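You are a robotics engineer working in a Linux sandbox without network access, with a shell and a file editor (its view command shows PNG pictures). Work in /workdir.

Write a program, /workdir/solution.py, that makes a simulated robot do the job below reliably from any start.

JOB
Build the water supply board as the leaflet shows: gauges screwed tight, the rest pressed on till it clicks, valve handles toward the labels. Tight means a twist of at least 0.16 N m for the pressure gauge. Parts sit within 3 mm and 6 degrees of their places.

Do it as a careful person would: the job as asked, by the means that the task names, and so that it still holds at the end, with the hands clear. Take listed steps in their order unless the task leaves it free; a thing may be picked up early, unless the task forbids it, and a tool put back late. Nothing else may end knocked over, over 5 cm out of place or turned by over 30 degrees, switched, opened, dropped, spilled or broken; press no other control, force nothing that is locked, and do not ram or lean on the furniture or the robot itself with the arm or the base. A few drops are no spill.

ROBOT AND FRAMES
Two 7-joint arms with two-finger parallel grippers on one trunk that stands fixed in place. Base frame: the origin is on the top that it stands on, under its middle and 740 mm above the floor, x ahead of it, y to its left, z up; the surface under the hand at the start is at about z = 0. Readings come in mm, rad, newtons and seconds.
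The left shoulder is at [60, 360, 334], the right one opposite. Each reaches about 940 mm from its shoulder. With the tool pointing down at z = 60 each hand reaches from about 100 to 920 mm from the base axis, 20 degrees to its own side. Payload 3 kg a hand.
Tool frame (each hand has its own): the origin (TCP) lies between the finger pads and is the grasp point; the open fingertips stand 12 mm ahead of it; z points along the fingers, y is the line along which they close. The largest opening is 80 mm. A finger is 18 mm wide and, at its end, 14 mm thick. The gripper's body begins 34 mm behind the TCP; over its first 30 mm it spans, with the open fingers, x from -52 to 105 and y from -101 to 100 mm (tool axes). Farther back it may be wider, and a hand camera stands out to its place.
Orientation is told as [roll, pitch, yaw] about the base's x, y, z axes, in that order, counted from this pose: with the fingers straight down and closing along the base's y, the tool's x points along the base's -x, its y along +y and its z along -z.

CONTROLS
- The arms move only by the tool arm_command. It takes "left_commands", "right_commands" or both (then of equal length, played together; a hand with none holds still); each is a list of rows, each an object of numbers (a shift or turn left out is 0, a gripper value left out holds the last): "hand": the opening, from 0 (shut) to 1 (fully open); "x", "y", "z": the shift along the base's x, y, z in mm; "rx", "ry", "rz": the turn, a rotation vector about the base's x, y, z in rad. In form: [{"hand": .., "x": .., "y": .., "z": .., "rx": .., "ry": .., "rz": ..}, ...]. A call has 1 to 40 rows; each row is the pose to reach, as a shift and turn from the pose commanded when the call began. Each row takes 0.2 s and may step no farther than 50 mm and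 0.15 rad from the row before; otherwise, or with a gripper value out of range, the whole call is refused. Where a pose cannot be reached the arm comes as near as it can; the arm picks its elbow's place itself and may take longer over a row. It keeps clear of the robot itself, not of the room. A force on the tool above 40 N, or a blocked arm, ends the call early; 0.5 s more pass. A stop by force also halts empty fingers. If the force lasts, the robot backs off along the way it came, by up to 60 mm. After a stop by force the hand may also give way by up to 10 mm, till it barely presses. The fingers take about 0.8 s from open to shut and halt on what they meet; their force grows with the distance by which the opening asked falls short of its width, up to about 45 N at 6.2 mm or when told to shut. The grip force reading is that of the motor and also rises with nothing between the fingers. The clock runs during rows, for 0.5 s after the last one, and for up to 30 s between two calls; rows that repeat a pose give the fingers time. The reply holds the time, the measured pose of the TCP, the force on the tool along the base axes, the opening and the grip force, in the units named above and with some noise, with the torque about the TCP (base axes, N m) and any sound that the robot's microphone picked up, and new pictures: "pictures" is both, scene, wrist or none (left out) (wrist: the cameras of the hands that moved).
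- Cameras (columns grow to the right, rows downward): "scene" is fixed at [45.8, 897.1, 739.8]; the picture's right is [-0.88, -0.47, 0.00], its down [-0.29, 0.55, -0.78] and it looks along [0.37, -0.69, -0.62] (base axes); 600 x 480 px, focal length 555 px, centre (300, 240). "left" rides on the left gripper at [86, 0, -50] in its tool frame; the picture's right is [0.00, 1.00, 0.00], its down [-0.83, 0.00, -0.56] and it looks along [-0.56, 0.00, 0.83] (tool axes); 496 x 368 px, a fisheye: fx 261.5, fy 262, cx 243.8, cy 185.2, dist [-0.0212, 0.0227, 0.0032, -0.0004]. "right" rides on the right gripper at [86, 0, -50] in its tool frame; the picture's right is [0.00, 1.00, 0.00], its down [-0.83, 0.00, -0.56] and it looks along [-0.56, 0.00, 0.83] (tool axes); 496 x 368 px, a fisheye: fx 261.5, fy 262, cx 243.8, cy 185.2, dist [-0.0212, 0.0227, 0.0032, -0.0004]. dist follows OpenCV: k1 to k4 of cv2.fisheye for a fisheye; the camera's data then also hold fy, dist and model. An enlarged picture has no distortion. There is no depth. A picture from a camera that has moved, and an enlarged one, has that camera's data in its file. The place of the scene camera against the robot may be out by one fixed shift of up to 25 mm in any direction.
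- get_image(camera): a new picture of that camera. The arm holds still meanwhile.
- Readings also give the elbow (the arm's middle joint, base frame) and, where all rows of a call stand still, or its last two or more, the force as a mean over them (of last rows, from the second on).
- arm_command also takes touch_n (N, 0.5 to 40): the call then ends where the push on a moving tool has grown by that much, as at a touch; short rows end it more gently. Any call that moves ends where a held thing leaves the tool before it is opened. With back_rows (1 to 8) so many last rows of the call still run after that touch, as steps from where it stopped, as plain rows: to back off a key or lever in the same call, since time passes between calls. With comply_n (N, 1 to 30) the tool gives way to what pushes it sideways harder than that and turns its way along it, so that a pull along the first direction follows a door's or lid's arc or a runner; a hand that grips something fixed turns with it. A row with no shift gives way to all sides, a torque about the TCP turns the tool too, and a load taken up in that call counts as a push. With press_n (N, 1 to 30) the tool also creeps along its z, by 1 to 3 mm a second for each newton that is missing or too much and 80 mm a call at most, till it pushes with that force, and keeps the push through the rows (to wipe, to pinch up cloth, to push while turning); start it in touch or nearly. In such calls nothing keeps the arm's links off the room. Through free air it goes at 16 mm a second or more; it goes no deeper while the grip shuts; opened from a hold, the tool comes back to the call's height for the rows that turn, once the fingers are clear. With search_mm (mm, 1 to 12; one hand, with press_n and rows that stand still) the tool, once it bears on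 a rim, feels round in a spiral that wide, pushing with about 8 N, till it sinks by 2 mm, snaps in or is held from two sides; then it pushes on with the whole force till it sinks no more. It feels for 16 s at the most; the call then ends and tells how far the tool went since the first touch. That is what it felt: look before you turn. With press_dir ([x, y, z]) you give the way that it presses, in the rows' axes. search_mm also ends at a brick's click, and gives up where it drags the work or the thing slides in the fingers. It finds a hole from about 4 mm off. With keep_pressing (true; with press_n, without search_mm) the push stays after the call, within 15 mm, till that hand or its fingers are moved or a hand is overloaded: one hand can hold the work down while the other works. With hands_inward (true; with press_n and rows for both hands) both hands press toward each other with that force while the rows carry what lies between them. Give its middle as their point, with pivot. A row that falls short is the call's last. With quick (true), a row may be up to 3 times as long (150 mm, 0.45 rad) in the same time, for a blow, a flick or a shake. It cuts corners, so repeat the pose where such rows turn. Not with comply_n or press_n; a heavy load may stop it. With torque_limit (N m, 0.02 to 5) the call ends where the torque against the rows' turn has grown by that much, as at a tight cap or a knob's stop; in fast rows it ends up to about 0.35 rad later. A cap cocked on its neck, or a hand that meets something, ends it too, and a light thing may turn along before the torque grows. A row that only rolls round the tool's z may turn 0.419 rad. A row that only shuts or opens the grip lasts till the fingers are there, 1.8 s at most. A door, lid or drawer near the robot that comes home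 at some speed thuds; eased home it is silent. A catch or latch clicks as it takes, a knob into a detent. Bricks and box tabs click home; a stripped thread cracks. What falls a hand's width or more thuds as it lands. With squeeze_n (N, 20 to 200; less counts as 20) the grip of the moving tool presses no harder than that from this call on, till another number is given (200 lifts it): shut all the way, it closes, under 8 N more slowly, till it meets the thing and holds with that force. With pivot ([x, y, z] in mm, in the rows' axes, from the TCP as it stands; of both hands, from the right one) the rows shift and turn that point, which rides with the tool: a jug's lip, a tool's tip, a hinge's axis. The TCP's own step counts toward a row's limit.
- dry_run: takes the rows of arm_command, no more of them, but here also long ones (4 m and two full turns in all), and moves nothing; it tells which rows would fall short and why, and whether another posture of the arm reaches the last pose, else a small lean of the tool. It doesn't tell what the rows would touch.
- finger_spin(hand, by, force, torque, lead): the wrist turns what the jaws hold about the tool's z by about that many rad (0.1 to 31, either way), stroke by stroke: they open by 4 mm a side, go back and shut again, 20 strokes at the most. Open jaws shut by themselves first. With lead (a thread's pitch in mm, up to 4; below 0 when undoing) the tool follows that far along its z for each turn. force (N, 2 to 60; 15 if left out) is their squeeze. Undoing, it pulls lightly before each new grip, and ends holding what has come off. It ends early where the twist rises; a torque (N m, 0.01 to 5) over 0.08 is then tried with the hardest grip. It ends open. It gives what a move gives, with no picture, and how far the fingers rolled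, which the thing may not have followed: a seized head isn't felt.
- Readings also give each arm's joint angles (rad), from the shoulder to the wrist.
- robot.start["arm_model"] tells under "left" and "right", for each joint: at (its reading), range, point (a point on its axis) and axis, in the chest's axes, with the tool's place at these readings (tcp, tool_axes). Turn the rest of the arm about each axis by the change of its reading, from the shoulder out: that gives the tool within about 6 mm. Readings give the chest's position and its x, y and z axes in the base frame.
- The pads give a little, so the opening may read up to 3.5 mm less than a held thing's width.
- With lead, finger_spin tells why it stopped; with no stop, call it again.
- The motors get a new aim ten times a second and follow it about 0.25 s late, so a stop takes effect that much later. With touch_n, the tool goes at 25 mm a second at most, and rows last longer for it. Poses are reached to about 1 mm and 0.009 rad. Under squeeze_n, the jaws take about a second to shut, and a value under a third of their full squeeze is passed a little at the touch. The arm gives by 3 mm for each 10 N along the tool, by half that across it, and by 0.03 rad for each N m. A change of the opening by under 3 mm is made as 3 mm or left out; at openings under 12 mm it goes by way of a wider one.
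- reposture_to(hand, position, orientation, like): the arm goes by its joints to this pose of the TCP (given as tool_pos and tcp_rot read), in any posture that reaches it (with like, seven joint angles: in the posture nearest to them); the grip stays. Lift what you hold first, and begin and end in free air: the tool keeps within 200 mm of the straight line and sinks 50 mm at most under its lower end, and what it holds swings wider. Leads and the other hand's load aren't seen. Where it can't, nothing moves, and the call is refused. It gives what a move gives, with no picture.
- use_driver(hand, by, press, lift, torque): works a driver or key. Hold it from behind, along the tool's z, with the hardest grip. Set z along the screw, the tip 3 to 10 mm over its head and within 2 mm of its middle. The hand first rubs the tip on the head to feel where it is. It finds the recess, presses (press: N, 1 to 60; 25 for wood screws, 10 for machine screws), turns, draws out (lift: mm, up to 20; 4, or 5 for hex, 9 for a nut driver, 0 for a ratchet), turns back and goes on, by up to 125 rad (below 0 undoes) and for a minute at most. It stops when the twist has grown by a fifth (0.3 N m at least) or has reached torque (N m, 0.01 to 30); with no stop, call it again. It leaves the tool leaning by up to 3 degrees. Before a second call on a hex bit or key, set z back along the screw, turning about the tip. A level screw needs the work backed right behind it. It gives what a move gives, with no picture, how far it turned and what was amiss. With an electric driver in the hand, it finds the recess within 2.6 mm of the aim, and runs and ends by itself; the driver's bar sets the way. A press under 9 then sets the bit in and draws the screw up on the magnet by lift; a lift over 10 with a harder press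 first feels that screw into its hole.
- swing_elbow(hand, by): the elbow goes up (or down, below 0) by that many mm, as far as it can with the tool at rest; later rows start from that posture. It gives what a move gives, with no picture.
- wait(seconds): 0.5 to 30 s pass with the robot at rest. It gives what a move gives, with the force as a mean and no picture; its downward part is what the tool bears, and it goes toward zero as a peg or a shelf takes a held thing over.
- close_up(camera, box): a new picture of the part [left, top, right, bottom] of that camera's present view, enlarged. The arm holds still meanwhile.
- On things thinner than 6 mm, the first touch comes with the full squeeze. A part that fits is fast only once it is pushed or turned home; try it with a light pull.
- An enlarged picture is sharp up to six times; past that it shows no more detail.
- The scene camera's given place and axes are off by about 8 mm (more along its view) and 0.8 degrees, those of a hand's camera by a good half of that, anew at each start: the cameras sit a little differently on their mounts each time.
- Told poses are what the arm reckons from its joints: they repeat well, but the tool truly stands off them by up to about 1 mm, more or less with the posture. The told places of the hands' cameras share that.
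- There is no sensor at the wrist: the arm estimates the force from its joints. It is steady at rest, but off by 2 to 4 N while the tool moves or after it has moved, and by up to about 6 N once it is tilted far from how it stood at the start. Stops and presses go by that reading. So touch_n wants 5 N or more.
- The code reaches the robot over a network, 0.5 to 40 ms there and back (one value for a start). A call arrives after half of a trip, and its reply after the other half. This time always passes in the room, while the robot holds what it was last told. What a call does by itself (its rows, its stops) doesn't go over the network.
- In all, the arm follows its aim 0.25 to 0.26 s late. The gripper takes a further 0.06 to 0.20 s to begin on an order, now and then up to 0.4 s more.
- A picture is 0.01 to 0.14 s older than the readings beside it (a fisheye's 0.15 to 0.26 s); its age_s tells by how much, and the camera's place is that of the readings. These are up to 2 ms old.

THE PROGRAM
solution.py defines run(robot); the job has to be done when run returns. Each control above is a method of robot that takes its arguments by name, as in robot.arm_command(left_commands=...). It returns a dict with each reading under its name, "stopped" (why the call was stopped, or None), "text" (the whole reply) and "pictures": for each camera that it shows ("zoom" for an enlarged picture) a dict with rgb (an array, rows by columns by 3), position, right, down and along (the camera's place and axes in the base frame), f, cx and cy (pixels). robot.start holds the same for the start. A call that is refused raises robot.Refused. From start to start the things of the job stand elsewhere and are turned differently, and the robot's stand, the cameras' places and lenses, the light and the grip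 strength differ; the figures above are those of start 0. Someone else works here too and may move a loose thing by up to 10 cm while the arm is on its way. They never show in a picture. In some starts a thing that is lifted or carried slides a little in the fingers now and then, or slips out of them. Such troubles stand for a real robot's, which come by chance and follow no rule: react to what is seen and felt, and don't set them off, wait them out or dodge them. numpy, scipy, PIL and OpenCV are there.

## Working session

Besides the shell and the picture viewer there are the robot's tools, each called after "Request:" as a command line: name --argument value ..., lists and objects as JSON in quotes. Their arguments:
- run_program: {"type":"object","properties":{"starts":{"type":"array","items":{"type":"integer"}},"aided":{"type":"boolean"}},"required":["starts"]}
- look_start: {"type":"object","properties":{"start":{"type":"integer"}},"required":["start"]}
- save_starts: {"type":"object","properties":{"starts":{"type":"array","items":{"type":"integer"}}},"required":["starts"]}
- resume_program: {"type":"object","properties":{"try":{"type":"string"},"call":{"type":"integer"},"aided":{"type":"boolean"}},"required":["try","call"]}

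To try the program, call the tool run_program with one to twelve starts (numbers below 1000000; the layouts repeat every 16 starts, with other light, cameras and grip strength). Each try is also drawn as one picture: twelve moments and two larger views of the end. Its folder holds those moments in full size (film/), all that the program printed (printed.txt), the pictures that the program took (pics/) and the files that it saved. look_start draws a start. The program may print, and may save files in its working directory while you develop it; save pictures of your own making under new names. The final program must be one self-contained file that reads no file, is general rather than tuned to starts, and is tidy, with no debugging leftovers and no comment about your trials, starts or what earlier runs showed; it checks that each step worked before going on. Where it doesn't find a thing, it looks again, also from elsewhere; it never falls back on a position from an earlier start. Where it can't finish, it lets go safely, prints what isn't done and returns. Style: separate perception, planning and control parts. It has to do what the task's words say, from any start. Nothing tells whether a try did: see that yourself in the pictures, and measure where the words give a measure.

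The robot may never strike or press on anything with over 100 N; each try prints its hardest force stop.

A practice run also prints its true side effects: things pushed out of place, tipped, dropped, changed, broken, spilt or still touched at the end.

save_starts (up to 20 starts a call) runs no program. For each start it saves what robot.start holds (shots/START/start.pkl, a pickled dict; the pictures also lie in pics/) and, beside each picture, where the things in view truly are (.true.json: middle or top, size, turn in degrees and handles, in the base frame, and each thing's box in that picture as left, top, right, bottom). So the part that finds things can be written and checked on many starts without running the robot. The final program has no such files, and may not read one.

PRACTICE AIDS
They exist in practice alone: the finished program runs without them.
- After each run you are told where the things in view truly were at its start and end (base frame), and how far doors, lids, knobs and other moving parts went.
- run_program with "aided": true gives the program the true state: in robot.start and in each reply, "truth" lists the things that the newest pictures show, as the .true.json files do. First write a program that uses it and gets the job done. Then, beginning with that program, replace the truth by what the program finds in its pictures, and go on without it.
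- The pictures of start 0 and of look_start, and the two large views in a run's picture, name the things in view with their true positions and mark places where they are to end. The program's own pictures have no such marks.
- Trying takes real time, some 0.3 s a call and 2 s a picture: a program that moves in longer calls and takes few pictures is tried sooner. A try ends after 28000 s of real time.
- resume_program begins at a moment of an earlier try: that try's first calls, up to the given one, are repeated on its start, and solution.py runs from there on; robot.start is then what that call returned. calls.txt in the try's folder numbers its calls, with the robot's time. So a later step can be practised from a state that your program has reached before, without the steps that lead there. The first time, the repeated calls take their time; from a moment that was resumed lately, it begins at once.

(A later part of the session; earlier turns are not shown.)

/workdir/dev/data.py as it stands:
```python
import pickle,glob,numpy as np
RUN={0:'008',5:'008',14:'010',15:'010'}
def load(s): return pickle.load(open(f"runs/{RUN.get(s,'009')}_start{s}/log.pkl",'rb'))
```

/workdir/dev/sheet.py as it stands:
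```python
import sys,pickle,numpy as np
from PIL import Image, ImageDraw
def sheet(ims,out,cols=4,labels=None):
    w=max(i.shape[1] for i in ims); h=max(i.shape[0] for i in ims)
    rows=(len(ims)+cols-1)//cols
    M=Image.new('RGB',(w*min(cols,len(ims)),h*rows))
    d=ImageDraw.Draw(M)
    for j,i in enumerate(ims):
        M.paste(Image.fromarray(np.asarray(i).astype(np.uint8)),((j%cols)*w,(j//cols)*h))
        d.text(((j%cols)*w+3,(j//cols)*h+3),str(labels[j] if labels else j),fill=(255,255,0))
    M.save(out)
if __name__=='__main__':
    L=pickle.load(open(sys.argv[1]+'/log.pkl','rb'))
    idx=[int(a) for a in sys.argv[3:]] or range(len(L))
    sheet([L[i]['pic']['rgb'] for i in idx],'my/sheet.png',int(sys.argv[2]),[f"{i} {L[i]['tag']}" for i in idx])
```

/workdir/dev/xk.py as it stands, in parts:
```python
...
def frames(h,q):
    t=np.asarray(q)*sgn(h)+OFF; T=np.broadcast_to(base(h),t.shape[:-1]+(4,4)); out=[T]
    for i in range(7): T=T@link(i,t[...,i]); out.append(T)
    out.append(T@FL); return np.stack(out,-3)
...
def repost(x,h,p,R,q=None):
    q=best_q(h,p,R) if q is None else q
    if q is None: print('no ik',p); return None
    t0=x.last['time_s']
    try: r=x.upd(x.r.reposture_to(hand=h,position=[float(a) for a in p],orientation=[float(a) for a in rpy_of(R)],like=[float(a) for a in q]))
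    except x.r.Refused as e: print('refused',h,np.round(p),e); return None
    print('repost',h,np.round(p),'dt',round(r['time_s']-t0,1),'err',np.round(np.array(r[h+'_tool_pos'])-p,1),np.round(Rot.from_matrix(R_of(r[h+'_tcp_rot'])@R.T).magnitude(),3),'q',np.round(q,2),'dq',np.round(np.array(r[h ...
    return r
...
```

```bash
cd /workdir; cat > src/00_head.py <<'EOF'
"""Builds the water supply board: headers into their clips, then end stops and gauges, then valves.

Lengths are in mm, angles in rad and poses are 4 x 4 matrices in the base frame.
The file runs from the general to the particular: geometry, models, perception, planning, control, job.
"""
import itertools
from dataclasses import dataclass, field
from functools import lru_cache

import cv2
import numpy as np
from scipy.spatial.transform import Rotation
EOF
cat > src/10_geometry.py <<'EOF'


# ======================================================================================================
# Geometry
# ======================================================================================================

EX, EY, UP = np.eye(3)
DEG = np.pi / 180


def unit(v):
    v = np.asarray(v, float)
    return v / (np.linalg.norm(v, axis=-1, keepdims=True) + 1e-12)


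def pose(position=(0, 0, 0), axes=None):
    T = np.eye(4)
    T[:3, 3] = position
    if axes is not None:
        T[:3, :3] = axes
    return T


def shift(x=0.0, y=0.0, z=0.0):
    return pose((x, y, z))


def turn(axis, angle):
    return pose(axes=Rotation.from_rotvec(np.asarray(axis, float) * angle).as_matrix())


def nudge(six):
    """The pose of a shift and a rotation vector."""
    return pose(six[:3], Rotation.from_rotvec(six[3:6]).as_matrix())


def axes_from(z, x):
    """Axes with this z, and with x as near as can be to the given one."""
    z = unit(z)
    x = unit(x - z * np.dot(x, z))
    return np.stack([x, np.cross(z, x), z], 1)


def inverse(T):
    return pose(-T[:3, :3].T @ T[:3, 3], T[:3, :3].T)


def carry(T, points):
    """Points moved by a pose, or by each pose of a stack."""
    points = np.asarray(points, float)
    if points.ndim == 1:
        return T[..., :3, :3] @ points + T[..., :3, 3]
    return points @ np.swapaxes(T[..., :3, :3], -1, -2) + T[..., None, :3, 3]


def heading(direction):
    return np.arctan2(direction[1], direction[0])


def angle_between(a, b):
    return np.arccos(np.clip(unit(a) @ unit(b), -1, 1))


def difference(A, B):
    """The shift and the rotation vector, in base axes, that lead from pose A to pose B."""
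    return B[:3, 3] - A[:3, 3], Rotation.from_matrix(B[:3, :3] @ A[:3, :3].T).as_rotvec()


def ramp(value, low, high):
    return np.clip((value - low) / (high - low), 0, 1)


@dataclass
class Solid:
    """A convex piece: its corners give its outline, a box or a cylinder round it gives its bulk."""
    colour: str
    corners: np.ndarray
    frame: np.ndarray
    half: np.ndarray
    is_round: bool

    def moved(self, T):
        return Solid(self.colour, carry(T, self.corners), T @ self.frame, self.half, self.is_round)

    def skin(self, spacing):
        """Points spread over the surface of the bulk."""
        ticks = [np.linspace(-h, h, int(np.ceil(2 * h / spacing)) + 1) for h in self.half]
        grid = np.stack(np.meshgrid(*ticks), -1).reshape(-1, 3)
        grid = grid[np.isclose(np.abs(grid), self.half).any(1)]
        if self.is_round:
            grid[:, :2] = unit(grid[:, :2]) * np.abs(grid[:, :2]).max(1, keepdims=True)
        return carry(self.frame, grid)


def block(colour, x, y, z):
    """A box given by its extent along each axis."""
    low, high = np.array([x, y, z], float).T
    return Solid(colour, np.array(list(itertools.product(x, y, z)), float), pose((low + high) / 2),
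                 (high - low) / 2, False)


def lathe(colour, *profile, sides=24):
    """A solid of revolution about z, given by (z, radius) pairs."""
    angles = (np.arange(sides) + 0.5) * 2 * np.pi / sides
    corners = np.array([(r * np.cos(a), r * np.sin(a), z) for z, r in profile for a in angles])
    heights, radii = np.array(profile, float).T
    half = np.array([radii.max(), radii.max(), np.ptp(heights) / 2])
    return Solid(colour, corners, shift(z=heights.min() + half[2]), half, True)


class Body:
    """A union of solids."""

    def __init__(self, solids):
        self.solids = list(solids)
        self.frames = np.array([s.frame for s in self.solids]).reshape(-1, 4, 4)
        self.halves = np.array([s.half for s in self.solids]).reshape(-1, 3)
        self.is_round = np.array([s.is_round for s in self.solids], bool)
        self.centres = self.frames[:, :3, 3]

    def __add__(self, other):
        return Body(self.solids + other.solids)

    def moved(self, T):
        return Body(s.moved(T) for s in self.solids)

    def corners(self):
        return np.concatenate([s.corners for s in self.solids])

    def skin(self, spacing):
        return np.concatenate([s.skin(spacing) for s in self.solids])

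    def distance(self, points, reach=60.0):
        """The signed distance from each point to the bulk; exact up to reach."""
        flat = points.reshape(-1, 3).astype(np.float32)
        nearest = np.full(len(flat), reach, np.float32)
        extents = np.einsum('kij,kj->ki', np.abs(self.frames[:, :3, :3]), self.halves) + reach
        near = ((self.centres + extents > flat.min(0)) & (self.centres - extents < flat.max(0))).all(1)
        for k in np.flatnonzero(near):
            axes = self.frames[k, :3, :3].T.astype(np.float32)
            x, y, z = np.abs(axes @ flat.T - (axes @ self.centres[k]).astype(np.float32)[:, None])
            hx, hy, hz = self.halves[k].astype(np.float32)
            gaps = (np.hypot(x, y) - hx, z - hz) if self.is_round[k] else (x - hx, y - hy, z - hz)
            outside = np.sqrt(sum(np.maximum(g, 0) ** 2 for g in gaps))
            np.minimum(nearest, outside + np.minimum(np.maximum.reduce(gaps), 0), out=nearest)
        return nearest.reshape(points.shape[:-1])
EOF
cat > src/20_models.py <<'EOF'


# ======================================================================================================
# Models: the parts, the workplace and the robot
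# ======================================================================================================

# A fitting's frame has its origin in the mouth (a gauge's: the end of the thread) and z along its axis.
# A valve's handle stands out along x. A header's frame has its origin under its middle, z along the
# stubs and y toward the coloured end, like the board's.
STUB_Y = (48, -12, -72, -132)
PORT_Y = 118
STUB_TOP, PORT_TOP = 64, 46
ROW_X = {'red': 56, 'blue': -56}
BOARD_TOP, CLIP_FLOOR = 18, 30
ALONG_X, ALONG_Y = turn(EY, np.pi / 2), turn(EX, -np.pi / 2)


def bar(colour, start, end):
    """A length of a header's octagonal bar."""
    radius = 14 / np.cos(np.pi / 8)
    return lathe(colour, (start, radius), (end, radius), sides=8).moved(shift(z=14) @ ALONG_Y)


def header_body(colour):
    cuts = (-172, -102, -42, 18, 83, 148)
    solids = [bar('brass', a, b) for a, b in zip(cuts, cuts[1:])] + [bar(colour, 148, 172)]
    solids.append(lathe('brass', (26, 11), (PORT_TOP, 11)).moved(shift(y=PORT_Y)))
    for y in STUB_Y:
        solids.append(lathe('brass', (26, 11.2), (34, 11.2), sides=6).moved(shift(y=y) @ turn(UP, np.pi / 6)))
        solids.append(lathe('copper', (34, 8), (62.5, 8), (STUB_TOP, 6.7)).moved(shift(y=y)))
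    return Body(solids)


def valve_body(colour):
    return Body([lathe('grey', (0, 11), (2.5, 11)),
                 lathe('brass', (2.5, 12), (22, 12)),
                 lathe('brass', (22, 12), (26, 13.3), (38, 14), (45, 13.5), (50, 11)),
                 lathe('brass', (50, 11), (65, 11)),
                 lathe('brass', (65, 6), (78, 6)),
                 lathe('brass', (13, 4.5), (22, 4.5), sides=12).moved(shift(z=36) @ ALONG_X),
                 block(colour, (22, 30), (-19, 19), (31, 41))])


STOP_BODY = Body([lathe('grey', (0, 11), (2.5, 11)),
                  lathe('brass', (2.5, 12), (22, 12)),
                  lathe('brass', (22, 12), (26, 11.8), (29.5, 9.5), (31, 7))])
GAUGE_BODY = Body([lathe('brass', (0, 6.4), (14, 6.4)),
                   lathe('brass', (14, 8), (20, 8)),
                   lathe('black', (20, 23), (21, 24), (43, 24), (44, 23)),
                   lathe('white', (44, 21.5), (44.1, 21.5))])


def label(colour, x, y, length):
    return block(colour, (x - 9, x + 9), (y - length / 2, y + length / 2), (BOARD_TOP, BOARD_TOP + 0.3))


VALVE_STUBS = {'red': (0, 2), 'blue': (0, 2, 3)}
LABELS = Body([label(colour if k in VALVE_STUBS[colour] else 'paper', x - 43, y, 46)
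               for colour, x in ROW_X.items() for k, y in enumerate(STUB_Y)]
              + [label(colour, x - 37, 145, 60) for colour, x in ROW_X.items()])
EOF
cat > src/30_vision.py <<'EOF'


# ======================================================================================================
# Perception: pictures, colours and the fitting of models
# ======================================================================================================

@dataclass
class Calibration:
    """What is learnt about a camera: its true pose within the told one, and its colour cast."""
    offset: np.ndarray = field(default_factory=lambda: np.zeros(6))
    cast: np.ndarray = field(default_factory=lambda: np.zeros(3))


class View:
    """A picture together with the camera that took it."""

    def __init__(self, picture, calibration):
        self.rgb = np.ascontiguousarray(picture['rgb'])
        self.calibration = calibration
        u, _, vt = np.linalg.svd(np.array([picture['right'], picture['down'], picture['along']], float).T)
        self.told = pose(picture['position'], u @ vt)
        self.focal = np.array([picture['f'], picture.get('fy', picture['f'])], float)
        self.middle = np.array([picture['cx'], picture['cy']], float) - 0.5
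        self.lens = picture.get('dist') if picture.get('model') == 'fisheye' else None
        self.size = np.array(self.rgb.shape[1::-1])
        self.level = np.log(np.median(self.rgb[::4, ::4, 1]) + 6.0)
        self.update()

    def update(self):
        self.frame = self.told @ nudge(self.calibration.offset)
        self.eye = self.frame[:3, 3]

    def project(self, points):
        q = (points - self.eye) @ self.frame[:3, :3]
        if self.lens is None:
            return q[..., :2] / np.maximum(q[..., 2:], 1e-3) * self.focal + self.middle
        angle = np.minimum(np.arctan2(np.linalg.norm(q[..., :2], axis=-1), q[..., 2]), 1.6)
        radius = angle * np.polyval([*self.lens[::-1], 1], angle ** 2)
        return unit(q[..., :2]) * radius[..., None] * self.focal + self.middle

    def shows(self, points, border=2):
        uv = self.project(points)
        return ((uv >= border) & (uv <= self.size - 1 - border)).all(-1)

    def grain(self, point):
        """The size of a pixel at that point."""
        return np.linalg.norm(point - self.eye) / self.focal[0]

    def sample(self, points, blur=0.0):
        """The colours at a two-dimensional array of points, blurred by so many pixels."""
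        uv = self.project(points).astype(np.float32)
        rgb = cv2.GaussianBlur(self.rgb, (0, 0), blur) if blur > 0.5 else self.rgb
        return cv2.remap(rgb, uv[..., 0], uv[..., 1], cv2.INTER_LINEAR, borderMode=cv2.BORDER_REPLICATE)

    def colours(self, points, blur=0.0):
        return classify(self.sample(points, blur), self.calibration.cast, self.level)


def classify(rgb, cast, level):
    """How much each pixel looks like each material, from 0 to 1."""
    logs = np.log(rgb + np.float32(6)) - cast.astype(np.float32)
    red, yellow = logs[..., 0] - logs[..., 1], logs[..., 1] - logs[..., 2]
    light = logs[..., 1] - np.float32(level)
    glare = ramp(rgb[..., 0].astype(np.float32), 235, 252)
    plain = ramp(np.hypot(red, yellow), 0.45, 0.2)
    return {'brass': ramp(yellow - red + 0.15 * glare, 0.18, 0.42) * ramp(yellow + 0.3 * glare, 0.3, 0.5),
            'copper': ramp(red, 0.3, 0.45) * ramp(yellow, 0.12, 0.3) * ramp(yellow - red, 0.35, 0.15),
            'red': ramp(red - 0.8 * yellow, 0.2, 0.5),
            'blue': ramp(-red - yellow, 0.25, 0.55),
            'wood': ramp(red + yellow, 0.15, 0.35) * ramp(red + yellow, 0.95, 0.7),
            'black': ramp(light, -0.3, -1.2) * plain,
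            'white': ramp(light, -0.1, 0.5) * plain,
            'paper': ramp(red + yellow, 0.42, 0.12)}


def outlines(body, eye, project):
    """The solids from far to near, each with the corners on its outline and their projections."""
    found = []
    for k in np.argsort(-np.linalg.norm(body.centres - eye, axis=1)):
        solid = body.solids[k]
        flat = project(solid.corners)
        hull = cv2.convexHull(flat.astype(np.float32), returnPoints=False)[:, 0]
        found.append((solid, solid.corners[hull], flat[hull]))
    return found


def outline_points(body, others, view, spacing):
    """Points on the visible colour edges of a body: place, outward direction, colours inside and outside."""
    ahead = body.centres.mean(0) - view.eye
    axes = axes_from(ahead, view.frame[:3, 0])

    def project(points):
        q = (points - view.eye) @ axes
        return q[:, :2] / np.maximum(q[:, 2:], 1.0) * np.linalg.norm(ahead)

    drawn = outlines(body + others, view.eye, project)
    own = {id(solid) for solid in body.solids}
    points, outward, owner = [], [], []
    for k, (solid, corners, flat) in enumerate(drawn):
        if id(solid) in own and solid.colour != 'grey':
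            run = np.cumsum(np.linalg.norm(np.roll(flat, -1, 0) - flat, axis=1))
            marks = np.arange(spacing / 2, run[-1], spacing)
            side = np.searchsorted(run, marks)
            part = (run[side] - marks) / np.diff(run, prepend=0)[side]
            start, end = corners[side], corners[(side + 1) % len(corners)]
            points.append(end + (start - end) * part[:, None])
            outward.append(unit(np.cross(end - start, points[-1] - view.eye)))
            owner += [k] * len(marks)
    points, outward, owner = np.concatenate(points), np.concatenate(outward), np.array(owner)
    probes = project(np.concatenate([points - 0.2 * outward, points + 0.7 * outward]))
    front = np.full(len(probes), -1)
    for k, (_, _, flat) in enumerate(drawn):
        sides = np.roll(flat, -1, 0) - flat
        normals = np.stack([sides[:, 1], -sides[:, 0]], 1)
        front[(probes @ normals.T <= (normals * flat).sum(1)).all(1)] = k
    inner, outer = front.reshape(2, -1)
    names = np.array([solid.colour for solid, _, _ in drawn] + [''])
    keep = (inner <= owner) & (outer < owner) & (names[outer] != names[owner]) & view.shows(points, 4)
    return points[keep], outward[keep], names[owner[keep]], names[outer[keep]]


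@dataclass
class Edges:
    """Outline points of a model, and where a picture shows the matching edges."""
    view: View
    points: np.ndarray
    pixels: np.ndarray
    normals: np.ndarray
    strength: np.ndarray
    noise: float

    def misfit(self, motion):
        """How far each point lies from its edge once the model has made this motion."""
        return ((self.view.project(carry(motion, self.points)) - self.pixels) * self.normals).sum(1)


def find_edges(body, others, view, span, spacing):
    """Looks for the edge of each outline point within span of it."""
    grain = view.grain(body.centres.mean(0))
    points, outward, inside, outside = outline_points(body, others, view, max(spacing, 1.5 * grain))
    if len(points) < 6:
        return None
    step, width = max(0.5 * grain, span / 12), 4
    count = int(np.ceil(span / step)) + 1
    offsets = np.arange(0.5 - count - width, count + width) * step
    seen = view.colours(points[:, None] + outward[:, None] * offsets[:, None], max(0.6, 0.6 * step / grain))
    profile = np.zeros((len(points), len(offsets)), np.float32)
    for colour, likeness in seen.items():
        profile[inside == colour] += likeness[inside == colour]
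        profile[outside == colour] -= likeness[outside == colour]
    profile[np.isin(outside, list(seen))] /= 2
    kernel = np.array([[0.15, 0.25, 0.3, 0.3, -0.3, -0.3, -0.25, -0.15]], np.float32)
    drop = cv2.filter2D(profile, -1, kernel)[:, width:width + 2 * count + 1]
    places = np.arange(-count, count + 1) * step
    best = np.argmax((drop * (1 - 0.3 * (places / places[-1]) ** 2))[:, 1:-1], 1) + 1
    before, peak, after = (drop[np.arange(len(best)), best + k] for k in (-1, 0, 1))
    between = np.clip(0.5 * (after - before) / np.maximum(2 * peak - before - after, 1e-3), -1, 1)
    edge = points + outward * (places[best] + between * step)[:, None]
    along = np.cross(outward, unit(points - view.eye))
    pixels = view.project(edge)
    tangent, across = view.project(edge + along) - pixels, view.project(edge + outward) - pixels
    normals = np.stack([tangent[:, 1], -tangent[:, 0]], 1)
    normals /= (normals * across).sum(1, keepdims=True)
    return Edges(view, points, pixels, normals, np.clip(peak, 0, 1), np.hypot(0.3, 0.5 * grain))


def solve(misfit, weights, scale, start, spread, rounds=3):
    """Robust Gauss-Newton steps from start; spread says how far each unknown is expected from zero."""
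    x, deltas = start.copy(), np.diag(np.minimum(spread, 1.0) * 1e-3)
    slope = np.stack([(misfit(x + d) - misfit(x)) / d.sum() for d in deltas], 1)
    for _ in range(rounds):
        residual = misfit(x)
        w = weights / (1 + (residual / scale) ** 2)
        x -= np.linalg.solve(slope.T * w @ slope + np.diag(spread ** -2.0),
                             slope.T @ (w * residual) + x / spread ** 2)
    return x


def edge_weights(edges, span):
    """The weight of each edge, and the misfit at which it counts half."""
    weights = np.concatenate([ramp(e.strength, 0.1, 0.6) / e.noise ** 2 / 6 for e in edges])
    scale = np.concatenate([np.full(len(e.points), max(e.noise, span / 4)) for e in edges])
    return weights, scale


def agreement(edges, motion):
    """The share of the outline that the picture confirms."""
    close = ramp(np.abs(edges.misfit(motion)), 3 * edges.noise + 0.3, edges.noise + 0.3)
    return float(np.mean(close * ramp(edges.strength, 0.1, 0.4)))


NOTHING = Body([])
FREE = (20, 20, 20, 0.5, 0.5, 0.5)


def fit_pose(body, T, views, others=lambda view: NOTHING, spread=FREE, spans=(6, 4, 2.5, 1.5, 1.5), axes=None):
    """Fits a body to the edges in the views, starting at pose T.

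    spread is the leeway along and about the given axes (else the base's), about the body's middle.
    Returns the pose and, for each view, how well it agrees.
    """
    pivot = pose(carry(T, body.centres.mean(0)), axes)
    spacing = max(1.5, np.ptp(body.corners(), axis=0).max() / 80)
    x, scores = np.zeros(6), [0.0] * len(views)
    to_pivot = inverse(pivot)
    for span in spans:
        moved = pivot @ nudge(x) @ to_pivot
        placed, back = body.moved(moved @ T), to_pivot @ inverse(moved)
        found = [find_edges(placed, others(view), view, span, spacing) for view in views]
        edges = [e for e in found if e]
        if not edges:
            break
        x = solve(lambda y: np.concatenate([e.misfit(pivot @ nudge(y) @ back) for e in edges]),
                  *edge_weights(edges, span), x, np.array(spread, float))
        scores = [agreement(e, pivot @ nudge(x) @ back) if e else 0.0 for e in found]
    return pivot @ nudge(x) @ to_pivot @ T, scores


class Plan:
    """A square of a level plane, as a grid on which pictures and models are compared."""

    def __init__(self, centre, half, step):
        self.centre, self.step, self.count = np.asarray(centre, float), step, int(np.ceil(half / step))
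        ticks = np.arange(-self.count, self.count + 1) * step
        self.points = self.centre + np.stack([*np.meshgrid(ticks, ticks), np.zeros((len(ticks),) * 2)], -1)

    def cell(self, points, eye):
        """Where the rays from the eye through the points meet the grid, in cells from its middle."""
        rays = points - eye
        hits = eye[:2] + rays[..., :2] * (self.centre[2] - eye[2]) / np.minimum(rays[..., 2:], -1.0)
        return (hits - self.centre[:2]) / self.step

    def draw(self, body, eye, palette, count=None):
        """A picture of a body on the grid, with a channel for each colour of the palette."""
        count = self.count if count is None else count
        canvas = np.zeros((2 * count + 1, 2 * count + 1, len(palette)), np.uint8)
        for solid, _, flat in outlines(body, eye, lambda points: self.cell(points, eye)):
            paint = [1 if solid.colour == colour or colour == 'any' else 0 for colour in palette]
            cv2.fillConvexPoly(canvas, np.round(np.clip(flat + count, -2000, 2000) * 16).astype(np.int32),
                               paint, shift=4)
        return canvas

    def colours(self, view):
        return view.colours(self.points, 0.4 * self.step / view.grain(self.centre))
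EOF
cat > dev/lib.py <<'EOF'
import glob,sys,pickle,time
sys.path.insert(0,'/workdir/dev')
for _f in sorted(glob.glob('/workdir/src/*.py')): exec(compile(open(_f).read(),_f,'exec'))
from data import load
from sheet import sheet
np.set_printoptions(precision=2,suppress=True,linewidth=160)
def overlay(view,bodies,crop=None,size=400,others=None,gamma=.75,edges=True):
    """crop=(centre,half) in mm"""
    if crop is None: lo=np.zeros(2); k=size/view.size.max()
    else:
        r=crop[1]/view.grain(crop[0]); lo=view.project(np.array(crop[0],float))-r; k=size/(2*r)
    im=cv2.warpAffine(view.rgb,np.array([[k,0,-lo[0]*k],[0,k,-lo[1]*k]]),(size,size),flags=cv2.INTER_CUBIC)
    im=np.ascontiguousarray((255*(im/255.)**gamma).astype(np.uint8))
    for b in bodies:
        try: P=outline_points(b,others or NOTHING,view,max(.5,4*view.grain(b.centres.mean(0))/k))[0]
        except ValueError: continue
        for u,v in (view.project(P)-lo)*k: cv2.circle(im,(int(u*16),int(v*16)),12,(0,255,0),-1,shift=4)
    return im
EOF
```

```text
(no output)
```

```bash
cd /workdir; cat > src/35_perception.py <<'EOF'


# ======================================================================================================
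# Perception: finding the board and the parts
# ======================================================================================================

WOOD = np.array([0.19, 0.0, -0.26])
BARE_WOOD = np.stack(np.meshgrid(np.linspace(-30, -5, 12), np.linspace(-160, 160, 60), [BOARD_TOP]), -1)[:, :, 0]


def match(body, turns, plan, evidence, palette, heights=(0.0,)):
    """Tries a body in each orientation all over the plan.

    evidence holds, for each view, its eye and a picture on the plan that speaks for (above zero) or against
    each colour of the palette. heights are those tried for the body's lowest point.
    Returns (score, pose) for each orientation, best first; the score is an area.
    """
    corners = body.corners()
    middle = (corners.min(0) + corners.max(0)) / 2
    count = int(1.35 * np.linalg.norm(corners - middle, axis=1).max() / plan.step) + 2
    padded = [cv2.copyMakeBorder(e, *[count] * 4, cv2.BORDER_CONSTANT) for _, e in evidence]
    lookups, found = {}, []
    for orientation in turns:
        rest = round((carry(orientation, middle)[2] - carry(orientation, corners)[:, 2].min()) / 2) * 2
        centred = orientation @ pose(-middle)
        placed = body.moved(pose(plan.centre) @ centred)
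        maps = [cv2.matchTemplate(picture, plan.draw(placed, eye, palette, count).astype(np.float32), cv2.TM_CCORR)
                for (eye, _), picture in zip(evidence, padded)]
        best = (-np.inf, None)
        for height in heights:
            z = rest + height
            if z not in lookups:
                places = plan.points * (1, 1, 0) + z * UP
                lookups[z] = places, [(plan.cell(places, eye) + plan.count).astype(np.float32) for eye, _ in evidence]
            places, cells = lookups[z]
            total = sum(cv2.remap(m, c, None, cv2.INTER_LINEAR) for m, c in zip(maps, cells))
            _, score, _, (column, row) = cv2.minMaxLoc(total)
            score *= plan.step ** 2 / len(maps) * (1 - 0.001 * height)
            if score > best[0]:
                best = (score, pose(places[row, column]) @ centred)
        found.append(best)
    return sorted(found, key=lambda entry: -entry[0])


def find_board(view):
    """The rough pose of the board from its coloured labels, or None."""
    plan = Plan((330, 0, BOARD_TOP), 420, 4)
    seen, palette = plan.colours(view), ('red', 'blue')
    evidence = np.stack([2 * seen[colour] - 0.5 for colour in palette], -1) * view.shows(plan.points)[..., None]
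    turns = [turn(UP, yaw) for yaw in np.arange(-60, 61, 2) * DEG]
    score, T = match(LABELS, turns, plan, [(view.eye, evidence.astype(np.float32))], palette, (BOARD_TOP,))[0]
    return shift(z=-T[2, 3]) @ T if score > 2500 else None


def calibrate(board, views):
    """Finds the board's pose and each camera's true pose and colour cast from views of the labels.

    Returns the pose and how well each view agrees with it.
    """
    cameras = list({id(view.calibration): view.calibration for view in views}.values())
    for camera in cameras:
        wood = [np.log(view.sample(carry(board, BARE_WOOD), 1.0) + 6.0).reshape(-1, 3)
                for view in views if view.calibration is camera]
        logs = np.concatenate(wood)
        camera.cast = np.median(logs - logs[:, 1:2], axis=0) - WOOD

    def placed(x):
        for camera, offset in zip(cameras, x[4:].reshape(-1, 6)):
            camera.offset = offset.copy()
        for view in views:
            view.update()
        return board @ pose(x[:3]) @ turn(UP, x[3])

    def misfit(x):
        motion = placed(x) @ back
        return np.concatenate([e.misfit(motion) for e in edges])

    spread = np.array([20, 20, 0.3, 0.1] + [5, 5, 10, 0.01, 0.01, 0.01] * len(cameras))
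    x = np.r_[np.zeros(4), np.concatenate([camera.offset for camera in cameras])]
    for span in (9, 7, 5, 3, 2, 1.5):
        back = inverse(placed(x))
        found = [find_edges(LABELS.moved(placed(x)), NOTHING, view, span, 4) for view in views]
        edges = [e for e in found if e]
        x = solve(misfit, *edge_weights(edges, span), x, spread)
    board = placed(x)
    return board, [agreement(e, board @ back) if e else 0.0 for e in found]
EOF
cat > dev/t_cal.py <<'EOF'
exec(open('/workdir/dev/lib.py').read())
out={}
for s in range(16):
    L=load(s); cal={h:Calibration() for h in('left','right')}; t0=time.time()
    V=[View(e['pic'],cal[e['cam']]) for e in L if e['tag']=='cal']
    B0=find_board(V[0]); t1=time.time()
    B,sc=calibrate(B0,V[1::2])
    print(s,B0[:3,3],B[:3,3],round(heading(B[:3,0])/DEG,2),[(c.offset*[1,1,1,57.3,57.3,57.3]).round(1) for c in cal.values()],round(min(sc),2),round(np.mean(sc),2),round(t1-t0,1),round(time.time()-t1,1))
    out[s]=(B,{h:(c.offset,c.cast) for h,c in cal.items()})
pickle.dump(out,open('/workdir/my/cal.pkl','wb'))
EOF
python3 dev/t_cal.py
```

```text
0 [334.  -2.   0.] [331.31  -4.3   -0.07] -0.49 [array([-1.3, -5. , 10.8, -0.3,  0. ,  0.5]), array([-0.6, -0.7, -3.6,  0.3, -0.4,  0.3])] 0.74 0.87 0.7 0.5Traceback (most recent call last):
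  File "/workdir/dev/t_cal.py", line 7, in <module>
    B,sc=calibrate(B0,V[1::2])
         ~~~~~~~~~^^^^^^^^^^^^
  File "/workdir/src/35_perception.py", line 62, in calibrate
    wood = [np.log(view.sample(carry(board, BARE_WOOD), 1.0) + 6.0).reshape(-1, 3)
                               ~~~~~^^^^^^^^^^^^^^^^^^
  File "/workdir/src/10_geometry.py", line 53, in carry
    return points @ np.swapaxes(T[..., :3, :3], -1, -2) + T[..., None, :3, 3]
                                ~^^^^^^^^^^^^^
TypeError: 'NoneType' object is not subscriptable
```

```bash
cd /workdir; cat > my/t.py <<'EOF'
exec(open('/workdir/dev/lib.py').read())
ims=[]
for s in (0,1,2,3,5,13):
    L=load(s); e=[e for e in L if e['tag']=='cal'][0]; v=View(e['pic'],Calibration())
    plan=Plan((330,0,18),300,1.5); seen=plan.colours(v)
    ims+= [v.sample(plan.points), np.stack([seen['red'],seen['brass'],seen['blue']],-1)*255]
sheet(ims,'my/sheet.png',4)
EOF
python3 my/t.py
```

```text
(no output)
```

View /workdir/my/sheet.png

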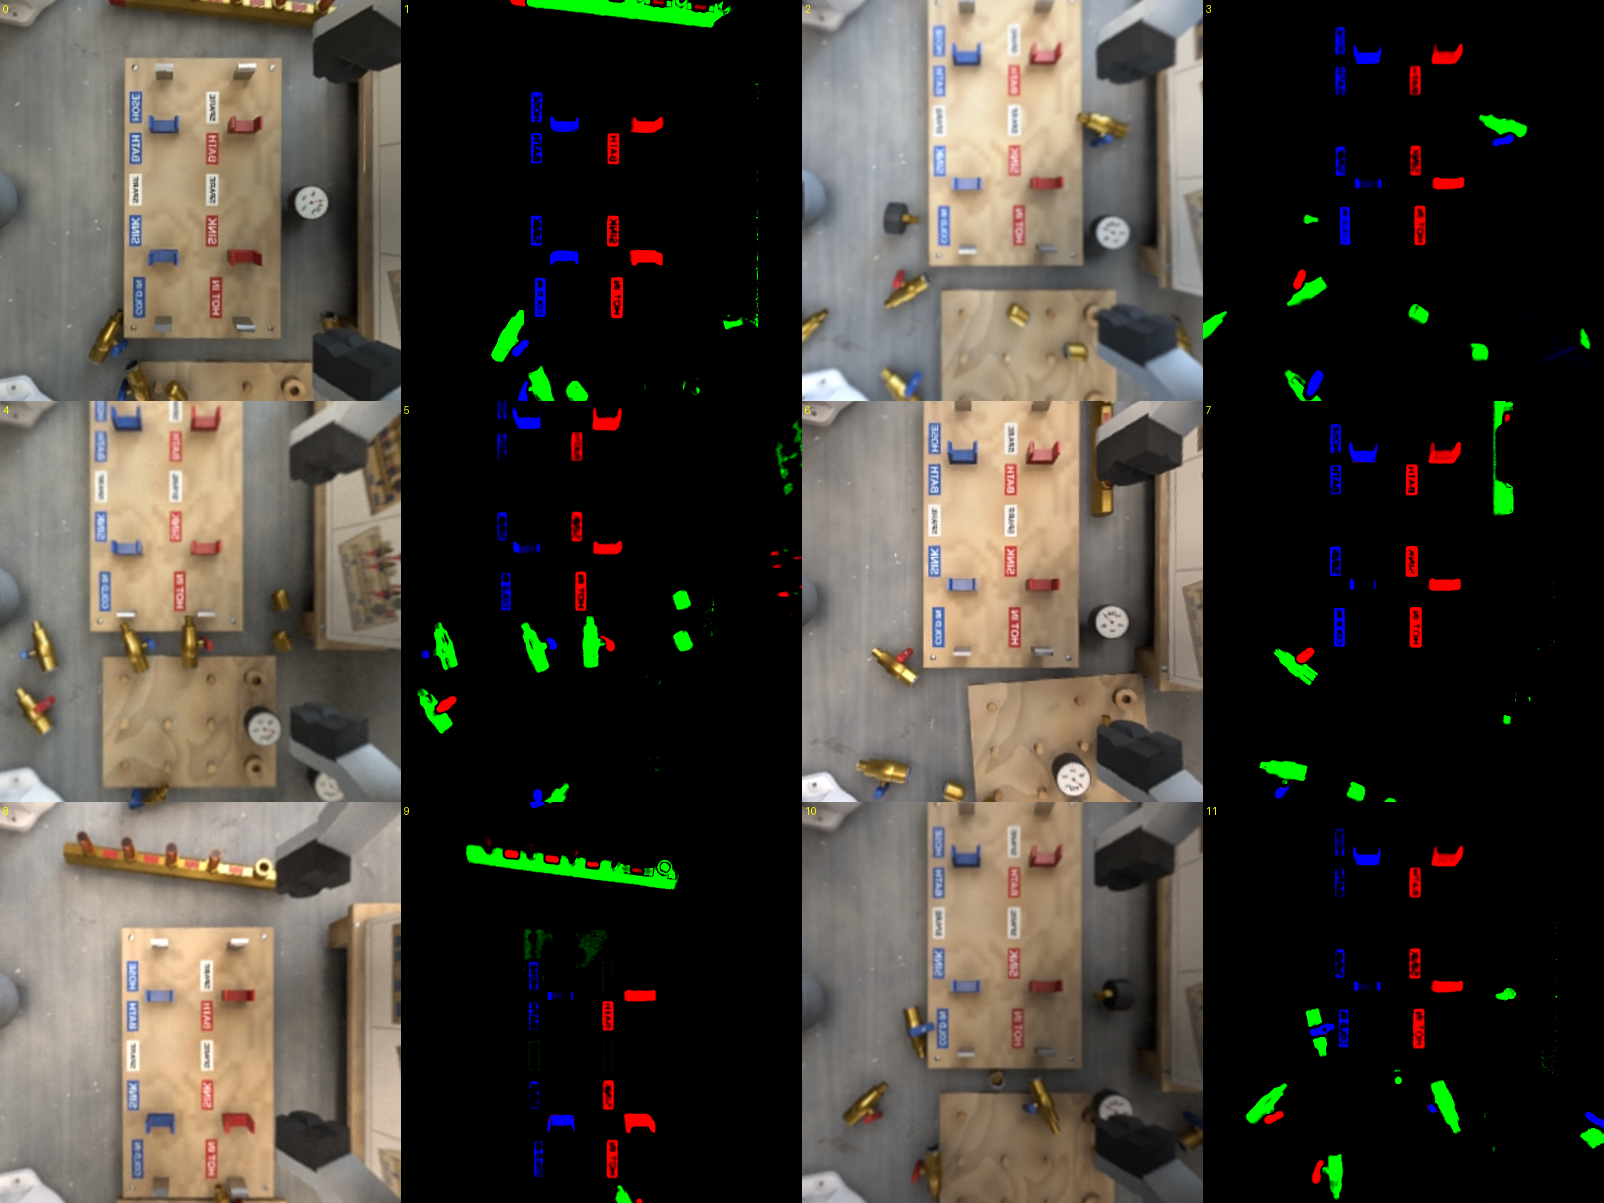

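```bash
cd /workdir; python3 - <<'EOF'
import re
s=open('src/20_models.py').read()
a=s.index("LABELS = Body(")
s=s[:a]+'''BOARD_FACE = Body([block('wood', (-115, 115), (-203, 203), (0, BOARD_TOP))]
                  + [label(colour if k in VALVE_STUBS[colour] else 'paper', x - 43, y, 46)
                     for colour, x in ROW_X.items() for k, y in enumerate(STUB_Y)]
                  + [label(colour, x - 37, 145, 60) for colour, x in ROW_X.items()])
BOARD_FITTINGS = Body([block(colour, (x - 20.5, x + 20.5), (y - 8, y + 8), (BOARD_TOP, 50))
                       for colour, x in ROW_X.items() for y in (83, -102)]
                      + [block('grey', (x - 12, x + 12), (y - 4, y + 4), (BOARD_TOP, 48))
                         for x in ROW_X.values() for y in (176.4, -176.4)])
'''
open('src/20_models.py','w').write(s)
s=open('src/30_vision.py').read()
s=s.replace("""    found = []
    for k in np.argsort(-np.linalg.norm(body.centres - eye, axis=1)):
""","""    found = []
    depth = np.linalg.norm(body.centres - eye, axis=1) + [1e4 * (s.colour == 'wood') for s in body.solids]
    for k in np.argsort(-depth):
""").replace('"""The solids from far to near, each','"""The solids from far to near, boards first, each')
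open('src/30_vision.py','w').write(s)
s=open('src/35_perception.py').read()
a=s.index("def find_board"); b=s.index("def calibrate")
s=s[:a]+'''def find_board(view):
    """The rough pose of the board from its wood and its coloured labels, or None."""
    plan = Plan((330, 0, BOARD_TOP), 420, 4)
    seen, palette = plan.colours(view), ('wood', 'red', 'blue')
    evidence = np.stack([seen['wood'] - 0.5, 6 * seen['red'], 6 * seen['blue'] + seen['paper']], -1)
    evidence = (evidence * view.shows(plan.points)[..., None]).astype(np.float32)
    turns = [turn(UP, yaw) for yaw in np.arange(-60, 61, 2) * DEG]
    score, T = match(BOARD_FACE + BOARD_FITTINGS, turns, plan, [(view.eye, evidence)], palette)[0]
    return shift(z=-T[2, 3]) @ T if score > 20000 else None


'''+s[b:]
s=s.replace("find_edges(LABELS.moved(placed(x)), NOTHING, view, span, 4) for view in views]","find_edges(BOARD_FACE.moved(placed(x)), BOARD_FITTINGS.moved(placed(x)), view, span, 4)\n                 for view in views]")
open('src/35_perception.py','w').write(s)
EOF
python3 dev/t_cal.py
```

```text
0 [334.  -4.   0.] [330.77  -4.42   0.38] -0.46 [array([-1.4, -4.9, 11.5, -0.3,  0. ,  0.4]), array([-0.8, -1.7, -1. ,  0.1, -0.3,  0.3])] 0.75 0.82 1.3 0.7
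1 [ 334. -108.    0.] [ 330.45 -102.89    0.66] -0.19 [array([ 3. ,  2.1,  2. ,  0.9, -0.1, -0.2]), array([ 0.4, -6.5,  8. , -0.1, -0.2,  0.2])] 0.7 0.77 1.1 0.8
2 [ 278. -160.    0.] [ 279.6  -153.83   -0.24] -0.36 [array([ 3.4, -2.2,  1.6, -0.4,  0.1,  0.3]), array([-2. ,  2.4, -7.3, -0.2, -0.4,  0.1])] 0.65 0.75 1.5 0.7
3 [ 330. -108.    0.] [ 330.22 -104.15    0.63] -0.18 [array([ 1.1,  1.1,  8.3, -0.1, -0.2,  0.3]), array([ 5.5,  2.3, -6.5,  0.2, -0.2,  0.2])] 0.73 0.86 1.5 0.8
4 [330. -96.   0.] [ 331.47 -103.76    0.24] 0.47 [array([-3.5,  1.2,  3.3,  0.5, -0.7, -0.7]), array([-0.3, -1.5,  0.7, -0.4,  0.5, -0.2])] 0.75 0.83 1.2 0.7
5 [326.  92.   0.] [330.7   93.93   0.1 ] -0.36 [array([-2.2,  1.5, -0.7, -0.4,  0.5,  0. ]), array([ 0.8,  4.2, -0.2,  0. , -0.1,  0.3])] 0.75 0.86 1.4 0.8
6 [ 330. -112.    0.] [ 330.55 -104.22    0.45] 0.16 [array([ 8.9, -1.7,  5.1, -0.1, -0.5, -0.2]), array([ 3.3, -0.1,  2.2,  0.1, -0.2, -0.6])] 0.58 0.85 1.3 0.7
7 [326.  -4.   0.] [330.81  -5.3    0.38] 0.68 [array([ -2.1,   0.9, -11.3,  -0.3,   0.4,  -1. ]), array([ 1.4, -2. , 10.3,  0.2,  0.1, -0.7])] 0.68 0.79 1.5 0.9
8 [322.  44.   0.] [330.96  44.43   0.24] -0.63 [array([ 0.7,  3.1,  6.3, -0.3,  0.1,  0.4]), array([ 5.3, -1.4,  2.9,  0.3, -0.1,  0.4])] 0.69 0.82 1.3 0.9
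9 [ 330. -104.    0.] [ 330.73 -103.16   -0.11] 0.36 [array([-2.5, -1.2, 10.7,  0.1, -0.1, -0.3]), array([ 3. ,  3.9,  6. , -0.4,  0.3, -0.1])] 0.77 0.83 1.5 0.8
10 [ 282. -152.    0.] [ 282.61 -154.13    0.  ] 0.73 [array([-4.8, -3.7,  8.7, -0.4,  0.1, -0.6]), array([ 2.6,  0.7,  6.6, -0.3, -0. , -0.7])] 0.68 0.77 1.4 0.8
11 [318.  -4.   0.] [329.96  -5.17  -0.07] 0.35 [array([-2.4,  4. ,  6.7, -0.7, -0. , -0.2]), array([ 0.1, -2. , -4.2, -0.2, -0.2, -0.3])] 0.39 0.64 1.3 0.8
12 [330.  96.   0.] [330.72  94.09   0.1 ] -0.59 [array([-1.2,  0.7, -0.8,  0.1, -0. ,  0. ]), array([-0.9, -3.2,  8.5, -0.6,  0.1,  0.7])] 0.64 0.82 1.4 0.8
13 [ 334. -108.    0.] [ 330.46 -103.79   -0.02] -0.28 [array([ 1.5, -0.2,  4.1,  0.4, -0.1,  0.3]), array([ 3.2,  3.9, 11.4,  0.3, -0.3, -0.4])] 0.77 0.83 1.4 0.8
14 [ 334. -108.    0.] [ 330.96 -103.4     0.4 ] 0.13 [array([ 1.4, -4.9, -1.5, -0.3,  0.4, -0.1]), array([-0.8, -3. ,  0.7, -0.4,  0.1, -0.1])] 0.81 0.87 1.4 0.7
15 [330. -60.   0.] [330.72 -54.55  -0.05] -0.68 [array([ 6.4, -6.1, 10.3, -1.1, -0.2,  0.3]), array([  5.4,   1.7, -11.5,  -0.1,  -0.5,   0.4])] 0.47 0.68 1.4 0.8
```

```bash
cd /workdir; cat > my/t.py <<'EOF'
exec(open('/workdir/dev/lib.py').read())
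C=pickle.load(open('my/cal.pkl','rb')); ims=[]
for s in (11,):
    L=load(s); B,c=C[s]; cal={h:Calibration(*c[h]) for h in c}
    V=[View(e['pic'],cal[e['cam']]) for e in L if e['tag']=='cal'][1::2]
    for v in V[:5]+V[6:7]: ims.append(overlay(v,[BOARD_FACE.moved(B)],size=660,others=BOARD_FITTINGS.moved(B),gamma=1))
sheet(ims,'my/sheet.png',3)
EOF
python3 my/t.py
```

```text
(no output)
```

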